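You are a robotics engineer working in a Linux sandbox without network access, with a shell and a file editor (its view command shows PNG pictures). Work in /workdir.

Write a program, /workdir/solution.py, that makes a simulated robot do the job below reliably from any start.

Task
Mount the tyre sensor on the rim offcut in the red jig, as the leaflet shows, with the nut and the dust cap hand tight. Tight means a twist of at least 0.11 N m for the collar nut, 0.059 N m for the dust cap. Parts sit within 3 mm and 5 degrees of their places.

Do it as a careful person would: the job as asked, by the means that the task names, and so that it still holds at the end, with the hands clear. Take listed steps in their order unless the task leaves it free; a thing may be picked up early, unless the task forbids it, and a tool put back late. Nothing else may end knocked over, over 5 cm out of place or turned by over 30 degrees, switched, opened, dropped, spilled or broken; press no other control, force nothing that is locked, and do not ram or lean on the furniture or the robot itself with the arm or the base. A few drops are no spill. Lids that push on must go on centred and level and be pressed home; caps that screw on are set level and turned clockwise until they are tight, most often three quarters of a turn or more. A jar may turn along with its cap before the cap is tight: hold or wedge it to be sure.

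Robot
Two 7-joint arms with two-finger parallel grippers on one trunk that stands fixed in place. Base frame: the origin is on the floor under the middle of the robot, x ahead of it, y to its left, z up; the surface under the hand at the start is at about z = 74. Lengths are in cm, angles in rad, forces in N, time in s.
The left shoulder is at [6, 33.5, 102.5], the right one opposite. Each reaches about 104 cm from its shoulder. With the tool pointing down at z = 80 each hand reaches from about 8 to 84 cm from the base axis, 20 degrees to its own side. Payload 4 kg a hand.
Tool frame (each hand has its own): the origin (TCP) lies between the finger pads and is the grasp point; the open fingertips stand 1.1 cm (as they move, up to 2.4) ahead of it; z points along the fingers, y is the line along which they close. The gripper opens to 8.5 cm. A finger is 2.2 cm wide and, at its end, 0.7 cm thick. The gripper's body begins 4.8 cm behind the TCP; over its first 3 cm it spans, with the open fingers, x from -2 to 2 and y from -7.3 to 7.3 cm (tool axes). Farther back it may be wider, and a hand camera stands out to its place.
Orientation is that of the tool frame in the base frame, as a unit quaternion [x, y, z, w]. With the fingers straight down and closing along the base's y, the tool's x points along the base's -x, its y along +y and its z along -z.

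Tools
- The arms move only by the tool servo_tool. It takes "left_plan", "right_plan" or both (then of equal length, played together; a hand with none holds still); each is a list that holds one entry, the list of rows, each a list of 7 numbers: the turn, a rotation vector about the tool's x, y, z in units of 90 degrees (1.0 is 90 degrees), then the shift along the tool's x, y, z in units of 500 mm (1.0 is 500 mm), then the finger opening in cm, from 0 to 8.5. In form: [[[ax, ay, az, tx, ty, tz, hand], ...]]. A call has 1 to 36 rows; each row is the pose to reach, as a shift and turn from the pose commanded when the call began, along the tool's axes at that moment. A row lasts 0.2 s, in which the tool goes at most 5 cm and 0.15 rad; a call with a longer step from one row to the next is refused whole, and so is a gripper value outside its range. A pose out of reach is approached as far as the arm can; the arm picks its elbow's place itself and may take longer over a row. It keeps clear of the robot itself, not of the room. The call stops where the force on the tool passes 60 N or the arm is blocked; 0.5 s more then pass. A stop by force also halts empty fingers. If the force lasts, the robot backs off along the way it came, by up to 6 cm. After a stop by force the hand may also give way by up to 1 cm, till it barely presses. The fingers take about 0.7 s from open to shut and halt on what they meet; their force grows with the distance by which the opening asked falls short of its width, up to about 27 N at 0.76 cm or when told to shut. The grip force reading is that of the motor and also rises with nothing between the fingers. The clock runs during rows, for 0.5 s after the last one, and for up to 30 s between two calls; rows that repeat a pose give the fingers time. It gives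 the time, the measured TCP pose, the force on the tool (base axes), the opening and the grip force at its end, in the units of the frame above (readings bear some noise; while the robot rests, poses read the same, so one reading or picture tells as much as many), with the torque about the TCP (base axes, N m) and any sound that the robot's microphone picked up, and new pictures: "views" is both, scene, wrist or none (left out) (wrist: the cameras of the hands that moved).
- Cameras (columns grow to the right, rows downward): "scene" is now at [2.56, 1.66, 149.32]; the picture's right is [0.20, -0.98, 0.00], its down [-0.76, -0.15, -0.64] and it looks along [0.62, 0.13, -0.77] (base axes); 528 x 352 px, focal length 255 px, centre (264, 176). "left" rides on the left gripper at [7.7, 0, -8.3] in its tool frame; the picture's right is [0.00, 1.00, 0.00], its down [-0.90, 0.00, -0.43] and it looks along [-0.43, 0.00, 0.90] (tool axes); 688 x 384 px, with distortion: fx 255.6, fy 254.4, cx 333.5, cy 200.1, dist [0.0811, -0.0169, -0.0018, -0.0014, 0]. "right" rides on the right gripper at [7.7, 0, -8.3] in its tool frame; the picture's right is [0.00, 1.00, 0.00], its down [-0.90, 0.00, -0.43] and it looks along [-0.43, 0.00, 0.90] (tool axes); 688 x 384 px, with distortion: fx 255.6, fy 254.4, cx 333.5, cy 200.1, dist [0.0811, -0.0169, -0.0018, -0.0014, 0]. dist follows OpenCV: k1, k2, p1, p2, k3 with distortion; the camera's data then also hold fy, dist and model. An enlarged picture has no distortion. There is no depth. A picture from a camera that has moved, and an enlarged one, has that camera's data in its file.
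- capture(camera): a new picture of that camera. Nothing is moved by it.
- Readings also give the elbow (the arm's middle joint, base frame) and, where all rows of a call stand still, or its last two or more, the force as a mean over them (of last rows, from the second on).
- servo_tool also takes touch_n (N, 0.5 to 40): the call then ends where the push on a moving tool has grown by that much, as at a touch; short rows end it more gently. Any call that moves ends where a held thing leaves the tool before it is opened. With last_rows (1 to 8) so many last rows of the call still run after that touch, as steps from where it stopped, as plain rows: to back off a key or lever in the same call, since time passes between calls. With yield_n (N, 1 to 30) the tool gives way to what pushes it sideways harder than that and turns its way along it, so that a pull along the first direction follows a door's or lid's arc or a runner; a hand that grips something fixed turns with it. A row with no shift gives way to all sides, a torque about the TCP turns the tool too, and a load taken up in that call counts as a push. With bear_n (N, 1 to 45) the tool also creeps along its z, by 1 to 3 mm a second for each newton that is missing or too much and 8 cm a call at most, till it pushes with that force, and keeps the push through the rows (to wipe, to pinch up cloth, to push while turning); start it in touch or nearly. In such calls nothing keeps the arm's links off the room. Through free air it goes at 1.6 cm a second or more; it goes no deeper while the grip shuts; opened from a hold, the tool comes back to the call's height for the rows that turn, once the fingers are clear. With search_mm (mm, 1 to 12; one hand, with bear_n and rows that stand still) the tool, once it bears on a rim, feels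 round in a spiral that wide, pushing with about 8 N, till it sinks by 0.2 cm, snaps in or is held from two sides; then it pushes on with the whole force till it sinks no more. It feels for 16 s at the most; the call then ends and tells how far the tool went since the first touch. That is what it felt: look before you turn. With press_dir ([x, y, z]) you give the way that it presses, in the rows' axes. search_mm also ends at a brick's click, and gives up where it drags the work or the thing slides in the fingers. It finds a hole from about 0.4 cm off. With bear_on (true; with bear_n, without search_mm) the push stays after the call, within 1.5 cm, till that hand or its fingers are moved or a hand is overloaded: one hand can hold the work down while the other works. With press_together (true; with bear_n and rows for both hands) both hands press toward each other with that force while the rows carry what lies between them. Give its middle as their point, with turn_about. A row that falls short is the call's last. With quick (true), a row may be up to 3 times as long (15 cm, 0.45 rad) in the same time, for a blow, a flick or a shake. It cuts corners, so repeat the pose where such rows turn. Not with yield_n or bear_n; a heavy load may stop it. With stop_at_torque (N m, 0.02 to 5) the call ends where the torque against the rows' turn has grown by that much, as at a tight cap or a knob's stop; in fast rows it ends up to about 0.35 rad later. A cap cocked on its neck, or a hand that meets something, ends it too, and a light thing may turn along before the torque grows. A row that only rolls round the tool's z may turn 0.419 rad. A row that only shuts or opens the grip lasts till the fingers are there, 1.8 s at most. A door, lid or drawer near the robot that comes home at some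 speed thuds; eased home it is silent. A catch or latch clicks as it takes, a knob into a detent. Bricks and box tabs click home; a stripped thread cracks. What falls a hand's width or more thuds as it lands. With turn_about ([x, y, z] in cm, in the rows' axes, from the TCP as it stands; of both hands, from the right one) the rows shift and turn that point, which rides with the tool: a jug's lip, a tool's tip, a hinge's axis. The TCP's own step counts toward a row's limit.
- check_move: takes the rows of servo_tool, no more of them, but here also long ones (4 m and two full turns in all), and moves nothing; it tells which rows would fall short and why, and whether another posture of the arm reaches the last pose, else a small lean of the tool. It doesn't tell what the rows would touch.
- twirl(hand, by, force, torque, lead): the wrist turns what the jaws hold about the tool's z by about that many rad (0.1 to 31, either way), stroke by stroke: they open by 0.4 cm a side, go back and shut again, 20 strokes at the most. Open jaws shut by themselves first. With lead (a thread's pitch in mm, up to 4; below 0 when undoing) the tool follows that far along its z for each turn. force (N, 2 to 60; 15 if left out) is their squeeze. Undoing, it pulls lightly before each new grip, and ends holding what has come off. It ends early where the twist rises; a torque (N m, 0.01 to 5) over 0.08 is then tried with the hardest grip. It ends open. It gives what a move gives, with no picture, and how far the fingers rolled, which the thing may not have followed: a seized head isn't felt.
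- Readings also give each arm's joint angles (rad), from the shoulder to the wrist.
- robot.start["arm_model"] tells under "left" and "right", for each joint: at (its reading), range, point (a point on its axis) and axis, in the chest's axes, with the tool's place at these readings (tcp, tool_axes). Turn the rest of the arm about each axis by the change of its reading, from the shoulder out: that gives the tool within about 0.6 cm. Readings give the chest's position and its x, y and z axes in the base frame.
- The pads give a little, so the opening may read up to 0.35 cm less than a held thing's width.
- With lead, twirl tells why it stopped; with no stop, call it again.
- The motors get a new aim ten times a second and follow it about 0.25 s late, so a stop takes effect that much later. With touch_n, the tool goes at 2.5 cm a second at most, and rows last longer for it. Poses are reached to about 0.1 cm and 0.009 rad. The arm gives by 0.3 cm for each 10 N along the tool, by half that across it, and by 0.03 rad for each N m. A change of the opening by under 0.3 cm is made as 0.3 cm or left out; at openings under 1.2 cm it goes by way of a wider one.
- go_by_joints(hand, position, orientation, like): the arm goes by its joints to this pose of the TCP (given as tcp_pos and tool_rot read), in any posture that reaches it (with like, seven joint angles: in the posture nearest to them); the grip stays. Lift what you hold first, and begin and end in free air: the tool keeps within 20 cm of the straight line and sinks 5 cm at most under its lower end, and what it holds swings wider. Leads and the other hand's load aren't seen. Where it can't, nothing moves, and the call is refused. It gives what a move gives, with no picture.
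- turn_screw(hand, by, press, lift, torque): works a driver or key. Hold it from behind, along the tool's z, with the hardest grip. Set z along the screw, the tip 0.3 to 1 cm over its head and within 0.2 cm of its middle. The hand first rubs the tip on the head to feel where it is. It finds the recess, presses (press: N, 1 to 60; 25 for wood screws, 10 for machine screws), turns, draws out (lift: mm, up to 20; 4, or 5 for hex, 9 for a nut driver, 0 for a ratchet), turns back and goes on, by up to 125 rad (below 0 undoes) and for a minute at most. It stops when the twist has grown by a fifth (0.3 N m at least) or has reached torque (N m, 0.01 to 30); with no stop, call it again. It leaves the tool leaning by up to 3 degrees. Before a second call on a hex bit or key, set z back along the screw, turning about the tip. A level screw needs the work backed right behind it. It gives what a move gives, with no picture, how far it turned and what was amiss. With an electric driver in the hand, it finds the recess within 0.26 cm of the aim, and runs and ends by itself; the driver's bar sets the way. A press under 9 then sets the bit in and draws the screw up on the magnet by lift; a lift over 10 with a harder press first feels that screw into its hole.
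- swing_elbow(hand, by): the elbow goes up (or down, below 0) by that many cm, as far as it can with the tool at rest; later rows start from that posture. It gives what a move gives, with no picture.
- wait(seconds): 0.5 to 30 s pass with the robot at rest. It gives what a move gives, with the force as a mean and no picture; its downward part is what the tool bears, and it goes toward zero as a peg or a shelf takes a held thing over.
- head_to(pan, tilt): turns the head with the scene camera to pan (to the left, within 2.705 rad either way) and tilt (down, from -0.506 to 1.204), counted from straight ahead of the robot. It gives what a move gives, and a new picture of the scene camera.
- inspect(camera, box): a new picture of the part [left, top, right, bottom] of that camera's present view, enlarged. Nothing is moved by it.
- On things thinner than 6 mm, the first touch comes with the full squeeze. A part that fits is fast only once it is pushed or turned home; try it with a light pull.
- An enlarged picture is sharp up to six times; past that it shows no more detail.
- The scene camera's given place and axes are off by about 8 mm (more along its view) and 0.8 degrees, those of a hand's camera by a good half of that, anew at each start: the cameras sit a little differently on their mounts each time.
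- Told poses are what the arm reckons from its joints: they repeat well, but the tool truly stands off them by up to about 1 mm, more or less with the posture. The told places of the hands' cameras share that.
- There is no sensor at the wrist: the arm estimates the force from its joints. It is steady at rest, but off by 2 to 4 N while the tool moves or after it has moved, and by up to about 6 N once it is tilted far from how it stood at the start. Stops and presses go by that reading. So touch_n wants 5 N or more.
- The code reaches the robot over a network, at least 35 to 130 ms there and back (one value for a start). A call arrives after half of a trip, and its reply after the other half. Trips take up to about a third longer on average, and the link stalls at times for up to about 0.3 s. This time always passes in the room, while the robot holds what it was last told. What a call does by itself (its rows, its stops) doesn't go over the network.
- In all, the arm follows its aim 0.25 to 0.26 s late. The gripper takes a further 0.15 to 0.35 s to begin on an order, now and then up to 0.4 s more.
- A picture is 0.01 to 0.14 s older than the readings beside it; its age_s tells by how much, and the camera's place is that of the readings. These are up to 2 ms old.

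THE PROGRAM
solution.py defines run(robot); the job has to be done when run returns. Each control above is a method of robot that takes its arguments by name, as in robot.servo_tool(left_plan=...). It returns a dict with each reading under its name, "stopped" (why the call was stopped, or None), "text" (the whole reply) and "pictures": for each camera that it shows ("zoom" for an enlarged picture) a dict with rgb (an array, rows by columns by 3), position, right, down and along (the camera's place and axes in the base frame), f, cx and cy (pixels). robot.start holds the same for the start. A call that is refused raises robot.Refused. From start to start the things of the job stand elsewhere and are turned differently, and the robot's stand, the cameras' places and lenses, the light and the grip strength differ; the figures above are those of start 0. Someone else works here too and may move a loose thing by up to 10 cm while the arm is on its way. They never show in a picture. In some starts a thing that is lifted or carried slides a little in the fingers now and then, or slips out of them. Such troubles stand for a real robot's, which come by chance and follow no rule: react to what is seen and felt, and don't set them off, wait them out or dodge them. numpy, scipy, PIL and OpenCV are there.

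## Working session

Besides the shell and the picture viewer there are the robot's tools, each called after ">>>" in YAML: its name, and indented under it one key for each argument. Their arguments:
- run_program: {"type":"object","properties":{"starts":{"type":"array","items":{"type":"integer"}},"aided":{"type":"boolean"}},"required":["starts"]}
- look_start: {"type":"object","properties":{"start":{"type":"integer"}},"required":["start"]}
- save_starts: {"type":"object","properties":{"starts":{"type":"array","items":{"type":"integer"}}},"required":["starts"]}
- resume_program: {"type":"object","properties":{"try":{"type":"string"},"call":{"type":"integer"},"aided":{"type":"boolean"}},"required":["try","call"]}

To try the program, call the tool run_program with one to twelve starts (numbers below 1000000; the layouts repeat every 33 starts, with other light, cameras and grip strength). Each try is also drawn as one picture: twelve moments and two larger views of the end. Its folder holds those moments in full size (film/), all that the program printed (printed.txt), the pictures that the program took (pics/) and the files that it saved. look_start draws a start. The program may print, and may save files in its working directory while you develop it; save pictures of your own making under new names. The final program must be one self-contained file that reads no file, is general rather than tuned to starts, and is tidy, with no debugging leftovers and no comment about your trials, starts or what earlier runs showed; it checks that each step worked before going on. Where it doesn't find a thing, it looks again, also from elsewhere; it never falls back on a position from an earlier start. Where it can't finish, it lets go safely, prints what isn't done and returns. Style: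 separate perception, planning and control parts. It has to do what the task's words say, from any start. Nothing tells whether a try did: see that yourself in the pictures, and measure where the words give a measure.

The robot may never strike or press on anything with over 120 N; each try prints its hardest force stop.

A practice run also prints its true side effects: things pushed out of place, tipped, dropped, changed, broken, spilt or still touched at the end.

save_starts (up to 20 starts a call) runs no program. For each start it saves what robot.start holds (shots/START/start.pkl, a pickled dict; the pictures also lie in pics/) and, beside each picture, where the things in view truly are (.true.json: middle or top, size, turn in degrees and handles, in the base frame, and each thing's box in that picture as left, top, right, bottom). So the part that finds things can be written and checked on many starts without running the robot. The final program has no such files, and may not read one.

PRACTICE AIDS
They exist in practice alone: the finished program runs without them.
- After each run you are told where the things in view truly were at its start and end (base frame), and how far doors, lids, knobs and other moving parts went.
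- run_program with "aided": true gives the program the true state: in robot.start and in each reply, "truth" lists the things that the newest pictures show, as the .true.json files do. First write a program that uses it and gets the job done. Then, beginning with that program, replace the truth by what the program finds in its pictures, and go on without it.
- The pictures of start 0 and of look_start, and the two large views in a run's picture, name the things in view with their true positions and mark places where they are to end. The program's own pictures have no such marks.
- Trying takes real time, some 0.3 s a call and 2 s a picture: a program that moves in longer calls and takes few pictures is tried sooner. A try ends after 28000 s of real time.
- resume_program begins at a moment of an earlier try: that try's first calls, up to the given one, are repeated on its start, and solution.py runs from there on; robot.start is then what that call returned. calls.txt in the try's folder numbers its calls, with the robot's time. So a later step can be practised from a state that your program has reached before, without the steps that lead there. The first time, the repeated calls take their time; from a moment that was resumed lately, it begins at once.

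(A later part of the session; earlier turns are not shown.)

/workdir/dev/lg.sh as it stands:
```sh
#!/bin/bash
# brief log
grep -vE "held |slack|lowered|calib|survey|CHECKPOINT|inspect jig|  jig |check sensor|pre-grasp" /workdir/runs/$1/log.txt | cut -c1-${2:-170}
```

```bash
cd /workdir && dev/lg.sh 042_start46 200
```

```text
  1 STEP move the right arm aside None
 21 STEP find the jig None
 21 slide jig [1.787 1.234 0.    0.    0.    0.   ] Grip(point=(5.1, 0, 4.5), width=3.58, depth=0.6, spin=0.0, roll=0.0, pitch=0.0, play=1.4, shut=0.0, unease=0.0) [69.448  8.276 81.329  0.     0.    
 26   gripped 3.6 [-0.067  0.021  0.019 -0.003 -0.001 -0.002] [-3.7 -0.3  1.4]
 34   flat sensor [(229, 0.84, array([59.99 , 29.042,  0.063, -0.003, -0.001,  1.571]))]
 34 taking sensor 0 [59.986 29.044 75.115  0.     0.     1.571] [59.986 29.044 78.863  0.    -0.     1.571]
 38   gripped 1.45 [ 0.019 -0.011  0.047 -0.004  0.004  0.   ] [-1.1 -1.4  0.3]
 39 placing sensor 0.05 [70.74   4.649 80.615 -0.006  0.001  2.139]
 40 TROUBLE a part slipped out of the fingers 0.0 [63.85 20.25 89.55]
 46   flat sensor [(0, 0.0, array([  0.   ,   0.   , -75.115,   0.   ,   0.   ,   0.   ]))]
 46   leaning sensor [(0, 0.0, array([  0.   ,   0.   , -75.115,   0.   ,   0.   ,   0.   ]))]
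 48 candidate sensor 0.56 [60.852 31.806 74.919  0.023 -0.002  1.522]
 52   flat sensor [(0, 0.0, array([  0.   ,   0.   , -75.115,   0.   ,   0.   ,   0.   ]))]
 52   leaning sensor [(0, 0.0, array([  0.   ,   0.   , -75.115,   0.   ,   0.   ,   0.   ])), (-26, 0.38, array([60.649, 32.208,  0.454,  0.23 , -0.146,  1.548]))]
 56   flat sensor [(0, 0.0, array([  0.   ,   0.   , -75.115,   0.   ,   0.   ,   0.   ]))]
 56   leaning sensor [(0, 0.0, array([  0.   ,   0.   , -75.115,   0.   ,   0.   ,   0.   ]))]
 58 candidate sensor 0.51 [60.568 29.63  75.121  0.01   0.009  1.4  ]
 62   flat sensor [(0, 0.0, array([  0.   ,   0.   , -75.115,   0.   ,   0.   ,   0.   ]))]
 62   leaning sensor [(0, 0.0, array([  0.   ,   0.   , -75.115,   0.   ,   0.   ,   0.   ])), (-31, 0.37, array([60.745, 31.422,  1.84 , -0.407,  0.44 ,  1.51 ]))]
 62 candidate sensor 0.49 [62.013 31.146 75.36  -0.006 -0.001  1.1  ]
 66   flat sensor [(0, 0.0, array([  0.   ,   0.   , -75.115,   0.   ,   0.   ,   0.   ]))]
 66   leaning sensor [(0, 0.0, array([  0.   ,   0.   , -75.115,   0.   ,   0.   ,   0.   ])), (-41, 0.35, array([60.725, 29.895,  0.664,  0.055, -0.046,  1.588]))]
 70 candidate sensor 0.73 [60.755 33.112 75.171  0.002  0.002  1.543]
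 74   flat sensor [(0, 0.0, array([  0.   ,   0.   , -75.115,   0.   ,   0.   ,   0.   ]))]
 74   leaning sensor [(0, 0.0, array([  0.   ,   0.   , -75.115,   0.   ,   0.   ,   0.   ])), (-50, 0.33, array([60.794, 31.778,  2.31 , -0.676,  0.702,  1.446]))]
 74 candidate sensor 0.64 [60.564 34.676 75.196  0.011  0.013  1.597]
 78   flat sensor [(0, 0.0, array([  0.   ,   0.   , -75.115,   0.   ,   0.   ,   0.   ]))]
 78   leaning sensor [(0, 0.0, array([  0.   ,   0.   , -75.115,   0.   ,   0.   ,   0.   ])), (-75, 0.29, array([61.07 , 33.135,  0.439,  0.008,  0.011,  1.457]))]
 82   flat sensor [(0, 0.0, array([  0.   ,   0.   , -75.115,   0.   ,   0.   ,   0.   ]))]
 82   leaning sensor [(0, 0.0, array([  0.   ,   0.   , -75.115,   0.   ,   0.   ,   0.   ])), (-1, -0.28, array([67.257,  9.584,  0.244,  1.364,  0.886,  0.864]))]
 86 TROUBLE the sensor is nowhere to be seen 1.0 [35.58  9.93 97.29]
 90 candidate sensor 0.59 [60.88  32.19  75.21   0.019  0.006  1.514]
 94   flat sensor [(0, 0.0, array([  0.   ,   0.   , -75.115,   0.   ,   0.   ,   0.   ]))]
 94   leaning sensor [(0, 0.0, array([  0.   ,   0.   , -75.115,   0.   ,   0.   ,   0.   ])), (-78, 0.28, array([60.817, 32.106,  2.963, -0.596,  0.603,  1.451]))]
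 98   flat sensor [(0, 0.0, array([  0.   ,   0.   , -75.115,   0.   ,   0.   ,   0.   ]))]
 98   leaning sensor [(0, 0.0, array([  0.   ,   0.   , -75.115,   0.   ,   0.   ,   0.   ]))]
100 candidate sensor 0.51 [60.555 29.641 75.115  0.012  0.009  1.403]
104   flat sensor [(0, 0.0, array([  0.   ,   0.   , -75.115,   0.   ,   0.   ,   0.   ]))]
104   leaning sensor [(0, 0.0, array([  0.   ,   0.   , -75.115,   0.   ,   0.   ,   0.   ])), (-3, 0.41, array([60.718, 31.817,  0.181, -0.14 , -0.105, -1.587]))]
104 candidate sensor 0.46 [60.819 30.845 74.915 -0.006 -0.007  1.455]
108   flat sensor [(0, 0.0, array([  0.   ,   0.   , -75.115,   0.   ,   0.   ,   0.   ]))]
108   leaning sensor [(0, 0.0, array([  0.   ,   0.   , -75.115,   0.   ,   0.   ,   0.   ])), (-119, 0.18, array([61.624, 28.883,  1.692,  1.187, -1.154, -1.24 ]))]
112 candidate sensor 0.78 [60.771 33.06  75.183  0.005  0.006  1.539]
116   flat sensor [(0, 0.0, array([  0.   ,   0.   , -75.115,   0.   ,   0.   ,   0.   ]))]
116   leaning sensor [(0, 0.0, array([  0.   ,   0.   , -75.115,   0.   ,   0.   ,   0.   ])), (-32, 0.35, array([60.812, 31.475,  3.165, -0.944, -0.911, -1.386]))]
116 candidate sensor 0.67 [60.81  34.231 75.148  0.006  0.006  1.531]
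120   flat sensor [(0, 0.0, array([  0.   ,   0.   , -75.115,   0.   ,   0.   ,   0.   ]))]
120   leaning sensor [(0, 0.0, array([  0.   ,   0.   , -75.115,   0.   ,   0.   ,   0.   ])), (-49, 0.33, array([61.348, 30.973,  3.579, -1.307,  1.07 ,  1.274]))]
124   flat sensor [(0, 0.0, array([  0.   ,   0.   , -75.115,   0.   ,   0.   ,   0.   ]))]
124   leaning sensor [(0, 0.0, array([  0.   ,   0.   , -75.115,   0.   ,   0.   ,   0.   ])), (-50, -0.2, array([69.081,  9.428, -1.651, -0.049, -0.121,  0.552]))]
126 candidate sensor 0.42 [60.837 32.066 75.174 -0.003 -0.056  1.547]
130   flat sensor [(0, 0.0, array([  0.   ,   0.   , -75.115,   0.   ,   0.   ,   0.   ]))]
130   leaning sensor [(0, 0.0, array([  0.   ,   0.   , -75.115,   0.   ,   0.   ,   0.   ])), (-206, 0.01, array([61.286, 30.03 ,  1.377, -0.976, -1.177, -1.385]))]
132 TROUBLE the sensor is nowhere to be seen 2.0 [35.6  10.   97.29]
136 candidate sensor 0.54 [60.833 31.786 75.012  0.008  0.018  1.516]
140   flat sensor [(0, 0.0, array([  0.   ,   0.   , -75.115,   0.   ,   0.   ,   0.   ]))]
140   leaning sensor [(0, 0.0, array([  0.   ,   0.   , -75.115,   0.   ,   0.   ,   0.   ])), (-40, 0.34, array([60.793, 31.699,  3.111, -0.75 ,  0.786,  1.414]))]
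144   flat sensor [(0, 0.0, array([  0.   ,   0.   , -75.115,   0.   ,   0.   ,   0.   ]))]
144   leaning sensor [(0, 0.0, array([  0.   ,   0.   , -75.115,   0.   ,   0.   ,   0.   ]))]
146 candidate sensor 0.53 [60.867 31.123 74.92  -0.01  -0.011  1.469]
150   flat sensor [(0, 0.0, array([  0.   ,   0.   , -75.115,   0.   ,   0.   ,   0.   ]))]
150   leaning sensor [(0, 0.0, array([  0.   ,   0.   , -75.115,   0.   ,   0.   ,   0.   ])), (-38, 0.35, array([60.831, 32.152,  2.429, -0.667,  0.682,  1.438]))]
150 candidate sensor 0.5 [62.103 31.29  75.249 -0.008 -0.005  1.086]
154   flat sensor [(0, 0.0, array([  0.   ,   0.   , -75.115,   0.   ,   0.   ,   0.   ]))]
154   leaning sensor [(0, 0.0, array([  0.   ,   0.   , -75.115,   0.   ,   0.   ,   0.   ])), (-51, 0.34, array([60.716, 29.799,  0.738,  0.036, -0.023,  1.589]))]
158 candidate sensor 0.77 [60.719 33.11  75.187  0.004  0.005  1.544]
162   flat sensor [(0, 0.0, array([  0.   ,   0.   , -75.115,   0.   ,   0.   ,   0.   ]))]
162   leaning sensor [(0, 0.0, array([  0.   ,   0.   , -75.115,   0.   ,   0.   ,   0.   ])), (-128, 0.2, array([61.713, 29.969,  3.106, -1.207, -0.469,  1.697]))]
162 candidate sensor 0.71 [60.748 34.262 75.125  0.008  0.008  1.532]
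166   flat sensor [(0, 0.0, array([  0.   ,   0.   , -75.115,   0.   ,   0.   ,   0.   ]))]
166   leaning sensor [(0, 0.0, array([  0.   ,   0.   , -75.115,   0.   ,   0.   ,   0.   ])), (-71, 0.28, array([61.284, 31.11 ,  3.41 , -1.21 ,  1.032,  1.284]))]
170   flat sensor [(0, 0.0, array([  0.   ,   0.   , -75.115,   0.   ,   0.   ,   0.   ]))]
170   leaning sensor [(0, 0.0, array([  0.   ,   0.   , -75.115,   0.   ,   0.   ,   0.   ]))]
172 candidate sensor 0.43 [60.843 32.043 75.181 -0.01  -0.055  1.547]
176   flat sensor [(0, 0.0, array([  0.   ,   0.   , -75.115,   0.   ,   0.   ,   0.   ]))]
176   leaning sensor [(0, 0.0, array([  0.   ,   0.   , -75.115,   0.   ,   0.   ,   0.   ])), (-71, 0.29, array([60.831, 32.116,  2.996, -0.591,  0.607,  1.448]))]
178 TROUBLE the sensor is nowhere to be seen 3.0 [35.64  9.96 97.36]
182 candidate sensor 0.6 [60.905 32.135 75.222  0.016  0.004  1.518]
186   flat sensor [(0, 0.0, array([  0.   ,   0.   , -75.115,   0.   ,   0.   ,   0.   ]))]
186   leaning sensor [(0, 0.0, array([  0.   ,   0.   , -75.115,   0.   ,   0.   ,   0.   ])), (-76, 0.3, array([62.304, 31.581,  1.03 ,  0.006, -0.047,  1.532]))]
186 candidate sensor 0.42 [61.101 35.204 75.12  -0.006 -0.01   1.532]
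190   flat sensor [(0, 0.0, array([  0.   ,   0.   , -75.115,   0.   ,   0.   ,   0.   ]))]
190   leaning sensor [(0, 0.0, array([  0.   ,   0.   , -75.115,   0.   ,   0.   ,   0.   ])), (-66, 0.3, array([60.694, 32.567,  1.408, -0.181,  0.236,  1.561]))]
194   flat sensor [(0, 0.0, array([  0.   ,   0.   , -75.115,   0.   ,   0.   ,   0.   ]))]
194   leaning sensor [(0, 0.0, array([  0.   ,   0.   , -75.115,   0.   ,   0.   ,   0.   ]))]
196 candidate sensor 0.57 [60.866 31.562 75.215 -0.009 -0.006  1.482]
200   flat sensor [(0, 0.0, array([  0.   ,   0.   , -75.115,   0.   ,   0.   ,   0.   ]))]
200   leaning sensor [(0, 0.0, array([  0.   ,   0.   , -75.115,   0.   ,   0.   ,   0.   ])), (-51, 0.32, array([60.764, 31.785,  3.089, -0.708,  0.748,  1.43 ]))]
200 candidate sensor 0.52 [62.075 31.381 75.186 -0.007 -0.005  1.132]
204   flat sensor [(0, 0.0, array([  0.   ,   0.   , -75.115,   0.   ,   0.   ,   0.   ]))]
204   leaning sensor [(0, 0.0, array([  0.   ,   0.   , -75.115,   0.   ,   0.   ,   0.   ])), (-47, 0.34, array([60.766, 29.826,  0.613,  0.032, -0.043,  1.592]))]
208 candidate sensor 0.77 [60.696 33.1   75.192  0.004  0.005  1.546]
212   flat sensor [(0, 0.0, array([  0.   ,   0.   , -75.115,   0.   ,   0.   ,   0.   ]))]
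212   leaning sensor [(0, 0.0, array([  0.   ,   0.   , -75.115,   0.   ,   0.   ,   0.   ])), (-95, 0.28, array([62.962, 31.844,  1.377,  1.264, -1.141, -1.312]))]
212 candidate sensor 0.61 [59.164 34.486 75.159  0.004  0.005  1.596]
216   flat sensor [(0, 0.0, array([  0.   ,   0.   , -75.115,   0.   ,   0.   ,   0.   ]))]
216   leaning sensor [(0, 0.0, array([  0.   ,   0.   , -75.115,   0.   ,   0.   ,   0.   ])), (-88, 0.28, array([61.226, 33.098,  0.336, -0.024, -0.015,  1.543]))]
220   flat sensor [(0, 0.0, array([  0.   ,   0.   , -75.115,   0.   ,   0.   ,   0.   ]))]
220   leaning sensor [(0, 0.0, array([  0.   ,   0.   , -75.115,   0.   ,   0.   ,   0.   ]))]
222 candidate sensor 0.45 [60.864 32.069 75.178 -0.007 -0.053  1.55 ]
226   flat sensor [(0, 0.0, array([  0.   ,   0.   , -75.115,   0.   ,   0.   ,   0.   ]))]
226   leaning sensor [(0, 0.0, array([  0.   ,   0.   , -75.115,   0.   ,   0.   ,   0.   ])), (-92, 0.26, array([62.967, 31.826,  2.134,  1.516, -1.356, -1.201]))]
228 TROUBLE the sensor is nowhere to be seen 4.0 [35.6   9.86 97.33]
232 candidate sensor 0.62 [60.875 32.17  75.2    0.017  0.007  1.517]
236   flat sensor [(0, 0.0, array([  0.   ,   0.   , -75.115,   0.   ,   0.   ,   0.   ]))]
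236   leaning sensor [(0, 0.0, array([  0.   ,   0.   , -75.115,   0.   ,   0.   ,   0.   ])), (-90, 0.25, array([62.445, 31.451, -0.113, -0.038, -0.062,  1.516]))]
236 candidate sensor 0.44 [60.84  30.121 74.975  0.012 -0.003  1.545]
240   flat sensor [(0, 0.0, array([  0.   ,   0.   , -75.115,   0.   ,   0.   ,   0.   ]))]
240   leaning sensor [(0, 0.0, array([  0.   ,   0.   , -75.115,   0.   ,   0.   ,   0.   ])), (-64, 0.31, array([60.671, 30.845,  1.749,  0.037,  0.032,  1.564]))]
244   flat sensor [(0, 0.0, array([  0.   ,   0.   , -75.115,   0.   ,   0.   ,   0.   ]))]
244   leaning sensor [(0, 0.0, array([  0.   ,   0.   , -75.115,   0.   ,   0.   ,   0.   ]))]
246 candidate sensor 0.59 [60.799 31.558 75.286 -0.012 -0.008  1.491]
250   flat sensor [(0, 0.0, array([  0.   ,   0.   , -75.115,   0.   ,   0.   ,   0.   ]))]
250   leaning sensor [(0, 0.0, array([  0.   ,   0.   , -75.115,   0.   ,   0.   ,   0.   ])), (-103, 0.24, array([60.667, 32.242,  0.507, -0.221,  0.281,  1.55 ]))]
250 candidate sensor 0.51 [61.983 31.406 75.212 -0.005 -0.002  1.101]
254   flat sensor [(0, 0.0, array([  0.   ,   0.   , -75.115,   0.   ,   0.   ,   0.   ]))]
254   leaning sensor [(0, 0.0, array([  0.   ,   0.   , -75.115,   0.   ,   0.   ,   0.   ])), (-39, 0.36, array([60.751, 29.753,  0.682,  0.02 , -0.027,  1.585]))]
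258 candidate sensor 0.76 [60.723 33.069 75.185  0.003  0.003  1.542]
262   flat sensor [(0, 0.0, array([  0.   ,   0.   , -75.115,   0.   ,   0.   ,   0.   ]))]
262   leaning sensor [(0, 0.0, array([  0.   ,   0.   , -75.115,   0.   ,   0.   ,   0.   ])), (-48, 0.33, array([60.784, 31.768,  2.302, -0.672,  0.705,  1.444]))]
262 candidate sensor 0.69 [60.761 34.42  75.114  0.001  0.001  1.539]
266   flat sensor [(0, 0.0, array([  0.   ,   0.   , -75.115,   0.   ,   0.   ,   0.   ]))]
266   leaning sensor [(0, 0.0, array([  0.   ,   0.   , -75.115,   0.   ,   0.   ,   0.   ])), (-58, 0.31, array([60.883, 32.332,  2.652, -0.58 ,  0.588,  1.451]))]
270   flat sensor [(0, 0.0, array([  0.   ,   0.   , -75.115,   0.   ,   0.   ,   0.   ]))]
270   leaning sensor [(0, 0.0, array([  0.   ,   0.   , -75.115,   0.   ,   0.   ,   0.   ]))]
272 candidate sensor 0.45 [60.864 32.043 75.298 -0.044 -0.012  1.551]
276   flat sensor [(0, 0.0, array([  0.   ,   0.   , -75.115,   0.   ,   0.   ,   0.   ]))]
276   leaning sensor [(0, 0.0, array([  0.   ,   0.   , -75.115,   0.   ,   0.   ,   0.   ])), (-92, 0.25, array([60.799, 32.899,  5.434, -0.893,  1.366,  0.97 ]))]
278 TROUBLE the sensor is nowhere to be seen 5.0 [35.49  9.95 97.31]
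282 candidate sensor 0.59 [60.855 32.17  75.191  0.018  0.006  1.514]
286   flat sensor [(0, 0.0, array([  0.   ,   0.   , -75.115,   0.   ,   0.   ,   0.   ]))]
286   leaning sensor [(0, 0.0, array([  0.   ,   0.   , -75.115,   0.   ,   0.   ,   0.   ])), (-113, 0.24, array([62.911, 30.008,  0.997,  1.123, -1.229, -1.147]))]
286 candidate sensor 0.43 [60.843 30.149 75.005  0.01   0.001  1.553]
290   flat sensor [(0, 0.0, array([  0.   ,   0.   , -75.115,   0.   ,   0.   ,   0.   ]))]
290   leaning sensor [(0, 0.0, array([  0.   ,   0.   , -75.115,   0.   ,   0.   ,   0.   ])), (-141, 0.18, array([60.899, 28.174,  3.203,  0.005, -0.042,  2.028]))]
294   flat sensor [(0, 0.0, array([  0.   ,   0.   , -75.115,   0.   ,   0.   ,   0.   ]))]
294   leaning sensor [(0, 0.0, array([  0.   ,   0.   , -75.115,   0.   ,   0.   ,   0.   ])), (-46, -0.33, array([68.504,  9.14 , -2.387, -0.009, -0.003,  2.009]))]
296 candidate sensor 0.52 [62.087 31.444 75.123 -0.004 -0.003  1.119]
300   flat sensor [(0, 0.0, array([  0.   ,   0.   , -75.115,   0.   ,   0.   ,   0.   ]))]
300   leaning sensor [(0, 0.0, array([  0.   ,   0.   , -75.115,   0.   ,   0.   ,   0.   ])), (-46, 0.34, array([60.713, 29.757,  0.748,  0.033, -0.008,  1.589]))]
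300 candidate sensor 0.47 [60.565 29.565 75.168  0.012  0.011  1.397]
304   flat sensor [(0, 0.0, array([  0.   ,   0.   , -75.115,   0.   ,   0.   ,   0.   ]))]
304   leaning sensor [(0, 0.0, array([  0.   ,   0.   , -75.115,   0.   ,   0.   ,   0.   ])), (-81, 0.27, array([60.853, 29.939,  2.825, -0.843, -0.886, -1.451]))]
308 candidate sensor 0.8 [60.712 33.096 75.141  0.001  0.001  1.552]
312   flat sensor [(0, 0.0, array([  0.   ,   0.   , -75.115,   0.   ,   0.   ,   0.   ]))]
312   leaning sensor [(0, 0.0, array([  0.   ,   0.   , -75.115,   0.   ,   0.   ,   0.   ])), (-78, 0.29, array([60.995, 32.914,  0.486,  0.005,  0.019,  1.472]))]
312 candidate sensor 0.67 [60.545 34.437 75.143  0.007  0.008  1.602]
316   flat sensor [(0, 0.0, array([  0.   ,   0.   , -75.115,   0.   ,   0.   ,   0.   ]))]
316   leaning sensor [(0, 0.0, array([  0.   ,   0.   , -75.115,   0.   ,   0.   ,   0.   ])), (-82, 0.28, array([61.078, 33.175,  0.566,  0.01 ,  0.002,  1.458]))]
320   flat sensor [(0, 0.0, array([  0.   ,   0.   , -75.115,   0.   ,   0.   ,   0.   ]))]
320   leaning sensor [(0, 0.0, array([  0.   ,   0.   , -75.115,   0.   ,   0.   ,   0.   ])), (-78, -0.24, array([68.366,  8.947, -1.689,  0.043, -0.001,  2.356]))]
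322 candidate sensor 0.43 [60.861 32.026 75.188 -0.006 -0.052  1.545]
326   flat sensor [(0, 0.0, array([  0.   ,   0.   , -75.115,   0.   ,   0.   ,   0.   ]))]
326   leaning sensor [(0, 0.0, array([  0.   ,   0.   , -75.115,   0.   ,   0.   ,   0.   ])), (-57, 0.31, array([60.772, 31.872,  2.974, -0.673,  0.707,  1.435]))]
328 TROUBLE the sensor is nowhere to be seen 6.0 [35.61  9.96 97.31]
332 candidate sensor 0.62 [60.84  32.171 75.218  0.021  0.003  1.516]
336   flat sensor [(0, 0.0, array([  0.   ,   0.   , -75.115,   0.   ,   0.   ,   0.   ]))]
336   leaning sensor [(0, 0.0, array([  0.   ,   0.   , -75.115,   0.   ,   0.   ,   0.   ])), (-72, 0.31, array([61.406, 32.305,  3.012,  0.814,  0.646, -1.324]))]
340   flat sensor [(0, 0.0, array([  0.   ,   0.   , -75.115,   0.   ,   0.   ,   0.   ]))]
340   leaning sensor [(0, 0.0, array([  0.   ,   0.   , -75.115,   0.   ,   0.   ,   0.   ])), (-138, 0.15, array([70.177,  5.479,  5.729, -1.294,  0.137,  1.176]))]
342 candidate sensor 0.5 [62.029 31.167 75.379  0.002  0.005  1.195]
346   flat sensor [(0, 0.0, array([  0.   ,   0.   , -75.115,   0.   ,   0.   ,   0.   ]))]
346   leaning sensor [(0, 0.0, array([  0.   ,   0.   , -75.115,   0.   ,   0.   ,   0.   ])), (-42, 0.35, array([60.734, 29.826,  0.873,  0.033, -0.029,  1.588]))]
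346 candidate sensor 0.48 [60.539 29.558 75.111  0.011  0.008  1.4  ]
350   flat sensor [(0, 0.0, array([  0.   ,   0.   , -75.115,   0.   ,   0.   ,   0.   ]))]
350   leaning sensor [(0, 0.0, array([  0.   ,   0.   , -75.115,   0.   ,   0.   ,   0.   ])), (-98, 0.27, array([61.316, 30.275,  1.962,  0.566,  0.265, -1.568]))]
354 candidate sensor 0.77 [60.715 33.043 75.224 -0.001  0.001  1.546]
358   flat sensor [(0, 0.0, array([  0.   ,   0.   , -75.115,   0.   ,   0.   ,   0.   ]))]
358   leaning sensor [(0, 0.0, array([  0.   ,   0.   , -75.115,   0.   ,   0.   ,   0.   ])), (-36, 0.35, array([59.358, 32.738,  2.988,  0.942,  0.971, -1.376]))]
358 candidate sensor 0.65 [60.735 34.237 75.184  0.003  0.003  1.536]
362   flat sensor [(0, 0.0, array([  0.   ,   0.   , -75.115,   0.   ,   0.   ,   0.   ]))]
362   leaning sensor [(0, 0.0, array([  0.   ,   0.   , -75.115,   0.   ,   0.   ,   0.   ])), (-29, 0.37, array([60.798, 31.739,  2.231, -0.652,  0.689,  1.438]))]
366   flat sensor [(0, 0.0, array([  0.   ,   0.   , -75.115,   0.   ,   0.   ,   0.   ]))]
366   leaning sensor [(0, 0.0, array([  0.   ,   0.   , -75.115,   0.   ,   0.   ,   0.   ])), (-100, 0.16, array([69.79 ,  5.274,  6.683, -1.569,  0.327,  1.421]))]
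368 candidate sensor 0.45 [60.848 32.037 75.271 -0.042 -0.009  1.546]
372   flat sensor [(0, 0.0, array([  0.   ,   0.   , -75.115,   0.   ,   0.   ,   0.   ]))]
372   leaning sensor [(0, 0.0, array([  0.   ,   0.   , -75.115,   0.   ,   0.   ,   0.   ])), (-57, 0.31, array([60.773, 31.773,  3.005, -0.728,  0.769,  1.426]))]
374 TROUBLE the sensor is nowhere to be seen 7.0 [35.61  9.9  97.35]
378 candidate sensor 0.55 [60.846 31.718 74.904  0.026 -0.005  1.525]
382   flat sensor [(0, 0.0, array([  0.   ,   0.   , -75.115,   0.   ,   0.   ,   0.   ]))]
382   leaning sensor [(0, 0.0, array([  0.   ,   0.   , -75.115,   0.   ,   0.   ,   0.   ])), (-94, 0.26, array([61.278, 31.433,  3.627,  0.341,  0.086, -1.619]))]
386   flat sensor [(0, 0.0, array([  0.   ,   0.   , -75.115,   0.   ,   0.   ,   0.   ]))]
386   leaning sensor [(0, 0.0, array([  0.   ,   0.   , -75.115,   0.   ,   0.   ,   0.   ]))]
388 candidate sensor 0.55 [60.857 31.525 75.247 -0.011 -0.007  1.473]
392   flat sensor [(0, 0.0, array([  0.   ,   0.   , -75.115,   0.   ,   0.   ,   0.   ]))]
392   leaning sensor [(0, 0.0, array([  0.   ,   0.   , -75.115,   0.   ,   0.   ,   0.   ])), (-59, 0.32, array([60.737, 32.762,  1.931, -0.173,  0.235,  1.544]))]
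392 candidate sensor 0.48 [61.984 31.157 75.336  0.014  0.012  1.203]
396   flat sensor [(0, 0.0, array([  0.   ,   0.   , -75.115,   0.   ,   0.   ,   0.   ]))]
396   leaning sensor [(0, 0.0, array([  0.   ,   0.   , -75.115,   0.   ,   0.   ,   0.   ])), (-43, 0.33, array([60.69 , 31.854,  2.474, -0.914, -0.839, -1.381]))]
398 candidate sensor 0.48 [73.401 28.189 75.778  1.21   1.207  1.212]
402   flat sensor [(53, 0.51, array([74.06 , 30.048,  2.502,  0.027,  0.005,  1.576]))]
402   leaning sensor [(53, 0.51, array([74.06 , 30.048,  2.502,  0.027,  0.005,  1.576])), (0, 0.0, array([  0.   ,   0.   , -75.115,   0.   ,   0.   ,   0.   ]))]
404 candidate sensor 0.73 [60.694 33.17  75.076 -0.002 -0.002  1.551]
408   flat sensor [(0, 0.0, array([  0.   ,   0.   , -75.115,   0.   ,   0.   ,   0.   ]))]
408   leaning sensor [(0, 0.0, array([  0.   ,   0.   , -75.115,   0.   ,   0.   ,   0.   ])), (-117, 0.21, array([60.307, 30.729,  3.441, -1.367, -1.145, -1.047]))]
408 candidate sensor 0.71 [60.707 34.165 75.121  0.005  0.005  1.535]
412   flat sensor [(0, 0.0, array([  0.   ,   0.   , -75.115,   0.   ,   0.   ,   0.   ]))]
412   leaning sensor [(0, 0.0, array([  0.   ,   0.   , -75.115,   0.   ,   0.   ,   0.   ])), (-122, 0.17, array([62.147, 32.456,  4.141, -1.026,  1.067,  1.302]))]
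416   flat sensor [(0, 0.0, array([  0.   ,   0.   , -75.115,   0.   ,   0.   ,   0.   ]))]
416   leaning sensor [(0, 0.0, array([  0.   ,   0.   , -75.115,   0.   ,   0.   ,   0.   ])), (-50, -0.25, array([69.192,  9.511, -2.015, -0.034,  0.117,  3.131]))]
420 TROUBLE the sensor is nowhere to be seen 8.0 [35.55  9.92 97.3 ]
424 candidate sensor 0.58 [60.848 31.769 74.892  0.021 -0.002  1.525]
428   flat sensor [(0, 0.0, array([  0.   ,   0.   , -75.115,   0.   ,   0.   ,   0.   ]))]
428   leaning sensor [(0, 0.0, array([  0.   ,   0.   , -75.115,   0.   ,   0.   ,   0.   ])), (-192, 0.13, array([61.759, 32.904,  4.755,  0.844, -1.061,  1.621]))]
432   flat sensor [(0, 0.0, array([  0.   ,   0.   , -75.115,   0.   ,   0.   ,   0.   ]))]
432   leaning sensor [(0, 0.0, array([  0.   ,   0.   , -75.115,   0.   ,   0.   ,   0.   ])), (-25, -0.24, array([67.401,  9.637,  0.685,  1.406,  0.888,  0.829]))]
434 candidate sensor 0.59 [60.825 31.666 75.168 -0.012 -0.01   1.524]
438   flat sensor [(0, 0.0, array([  0.   ,   0.   , -75.115,   0.   ,   0.   ,   0.   ]))]
438   leaning sensor [(0, 0.0, array([  0.   ,   0.   , -75.115,   0.   ,   0.   ,   0.   ])), (-50, 0.33, array([60.674, 32.325,  0.666, -0.182,  0.245,  1.554]))]
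438 candidate sensor 0.52 [62.057 31.399 75.189  0.008  0.007  1.2  ]
442   flat sensor [(0, 0.0, array([  0.   ,   0.   , -75.115,   0.   ,   0.   ,   0.   ]))]
442   leaning sensor [(0, 0.0, array([  0.   ,   0.   , -75.115,   0.   ,   0.   ,   0.   ])), (-21, 0.38, array([60.748, 31.619,  2.974, -0.918, -0.864, -1.357]))]
444 candidate sensor 0.44 [73.401 28.232 75.784  1.212  1.204  1.208]
448   flat sensor [(0, 0.0, array([  0.   ,   0.   , -75.115,   0.   ,   0.   ,   0.   ]))]
448   leaning sensor [(49, 0.5, array([73.765, 29.934,  4.532, -0.248,  0.476,  1.537])), (0, 0.0, array([  0.   ,   0.   , -75.115,   0.   ,   0.   ,   0.   ]))]
450 candidate sensor 0.73 [60.732 33.096 75.179 -0.003 -0.002  1.547]
454   flat sensor [(0, 0.0, array([  0.   ,   0.   , -75.115,   0.   ,   0.   ,   0.   ]))]
454   leaning sensor [(0, 0.0, array([  0.   ,   0.   , -75.115,   0.   ,   0.   ,   0.   ])), (-116, 0.21, array([61.392, 30.859,  3.85 , -1.2  ,  1.036,  1.067]))]
454 candidate sensor 0.67 [60.744 34.186 75.024  0.004  0.003  1.534]
458   flat sensor [(0, 0.0, array([  0.   ,   0.   , -75.115,   0.   ,   0.   ,   0.   ]))]
458   leaning sensor [(0, 0.0, array([  0.   ,   0.   , -75.115,   0.   ,   0.   ,   0.   ])), (-30, 0.37, array([60.819, 31.823,  1.962, -0.641,  0.675,  1.441]))]
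462   flat sensor [(0, 0.0, array([  0.   ,   0.   , -75.115,   0.   ,   0.   ,   0.   ]))]
462   leaning sensor [(0, 0.0, array([  0.   ,   0.   , -75.115,   0.   ,   0.   ,   0.   ]))]
464 candidate sensor 0.45 [60.839 32.033 75.193  0.002 -0.047  1.547]
468   flat sensor [(0, 0.0, array([  0.   ,   0.   , -75.115,   0.   ,   0.   ,   0.   ]))]
468   leaning sensor [(0, 0.0, array([  0.   ,   0.   , -75.115,   0.   ,   0.   ,   0.   ])), (-102, 0.24, array([61.199, 31.53 ,  3.698,  0.325,  0.1  , -1.623]))]
470 TROUBLE the sensor is nowhere to be seen 8.47 [35.55  9.94 97.39]
474 candidate sensor 0.59 [60.855 32.126 75.203  0.018  0.007  1.512]
478   flat sensor [(0, 0.0, array([  0.   ,   0.   , -75.115,   0.   ,   0.   ,   0.   ]))]
478   leaning sensor [(0, 0.0, array([  0.   ,   0.   , -75.115,   0.   ,   0.   ,   0.   ])), (-67, 0.3, array([60.944, 30.959,  2.551,  0.179,  0.075, -1.601]))]
482   flat sensor [(0, 0.0, array([  0.   ,   0.   , -75.115,   0.   ,   0.   ,   0.   ]))]
482   leaning sensor [(0, 0.0, array([  0.   ,   0.   , -75.115,   0.   ,   0.   ,   0.   ]))]
484 candidate sensor 0.59 [60.818 31.504 75.213 -0.011 -0.008  1.49 ]
488   flat sensor [(0, 0.0, array([  0.   ,   0.   , -75.115,   0.   ,   0.   ,   0.   ]))]
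488   leaning sensor [(0, 0.0, array([  0.   ,   0.   , -75.115,   0.   ,   0.   ,   0.   ])), (-89, 0.27, array([61.02 , 29.392,  0.744, -0.14 , -0.271, -1.565]))]
488 candidate sensor 0.53 [62.006 31.399 75.185 -0.005 -0.002  1.106]
492   flat sensor [(0, 0.0, array([  0.   ,   0.   , -75.115,   0.   ,   0.   ,   0.   ]))]
492   leaning sensor [(0, 0.0, array([  0.   ,   0.   , -75.115,   0.   ,   0.   ,   0.   ])), (-96, 0.24, array([61.279, 31.935,  2.486, -0.759, -0.962, -1.275]))]
496 candidate sensor 0.78 [60.696 33.041 75.179  0.003  0.004  1.543]
500   flat sensor [(0, 0.0, array([  0.   ,   0.   , -75.115,   0.   ,   0.   ,   0.   ]))]
500   leaning sensor [(0, 0.0, array([  0.   ,   0.   , -75.115,   0.   ,   0.   ,   0.   ])), (-124, 0.24, array([63.022, 31.438,  3.729,  1.114, -1.237, -1.158]))]
500 candidate sensor 0.72 [60.72  33.906 75.047  0.002  0.001  1.542]
504   flat sensor [(0, 0.0, array([  0.   ,   0.   , -75.115,   0.   ,   0.   ,   0.   ]))]
504   leaning sensor [(0, 0.0, array([  0.   ,   0.   , -75.115,   0.   ,   0.   ,   0.   ])), (-85, 0.27, array([59.999, 31.773,  1.249,  1.295,  1.188,  1.25 ]))]
508   flat sensor [(0, 0.0, array([  0.   ,   0.   , -75.115,   0.   ,   0.   ,   0.   ]))]
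508   leaning sensor [(0, 0.0, array([  0.   ,   0.   , -75.115,   0.   ,   0.   ,   0.   ]))]
510 candidate sensor 0.44 [60.833 32.062 75.143 -0.    -0.054  1.545]
514   flat sensor [(0, 0.0, array([  0.   ,   0.   , -75.115,   0.   ,   0.   ,   0.   ]))]
514   leaning sensor [(0, 0.0, array([  0.   ,   0.   , -75.115,   0.   ,   0.   ,   0.   ])), (-87, 0.27, array([60.711, 29.86 ,  2.444, -0.87 ,  0.934,  1.384]))]
516 TROUBLE the sensor is nowhere to be seen 8.47 [35.56  9.84 97.27]
518 STEP fit the sensor the sensor is nowhere to be seen
```

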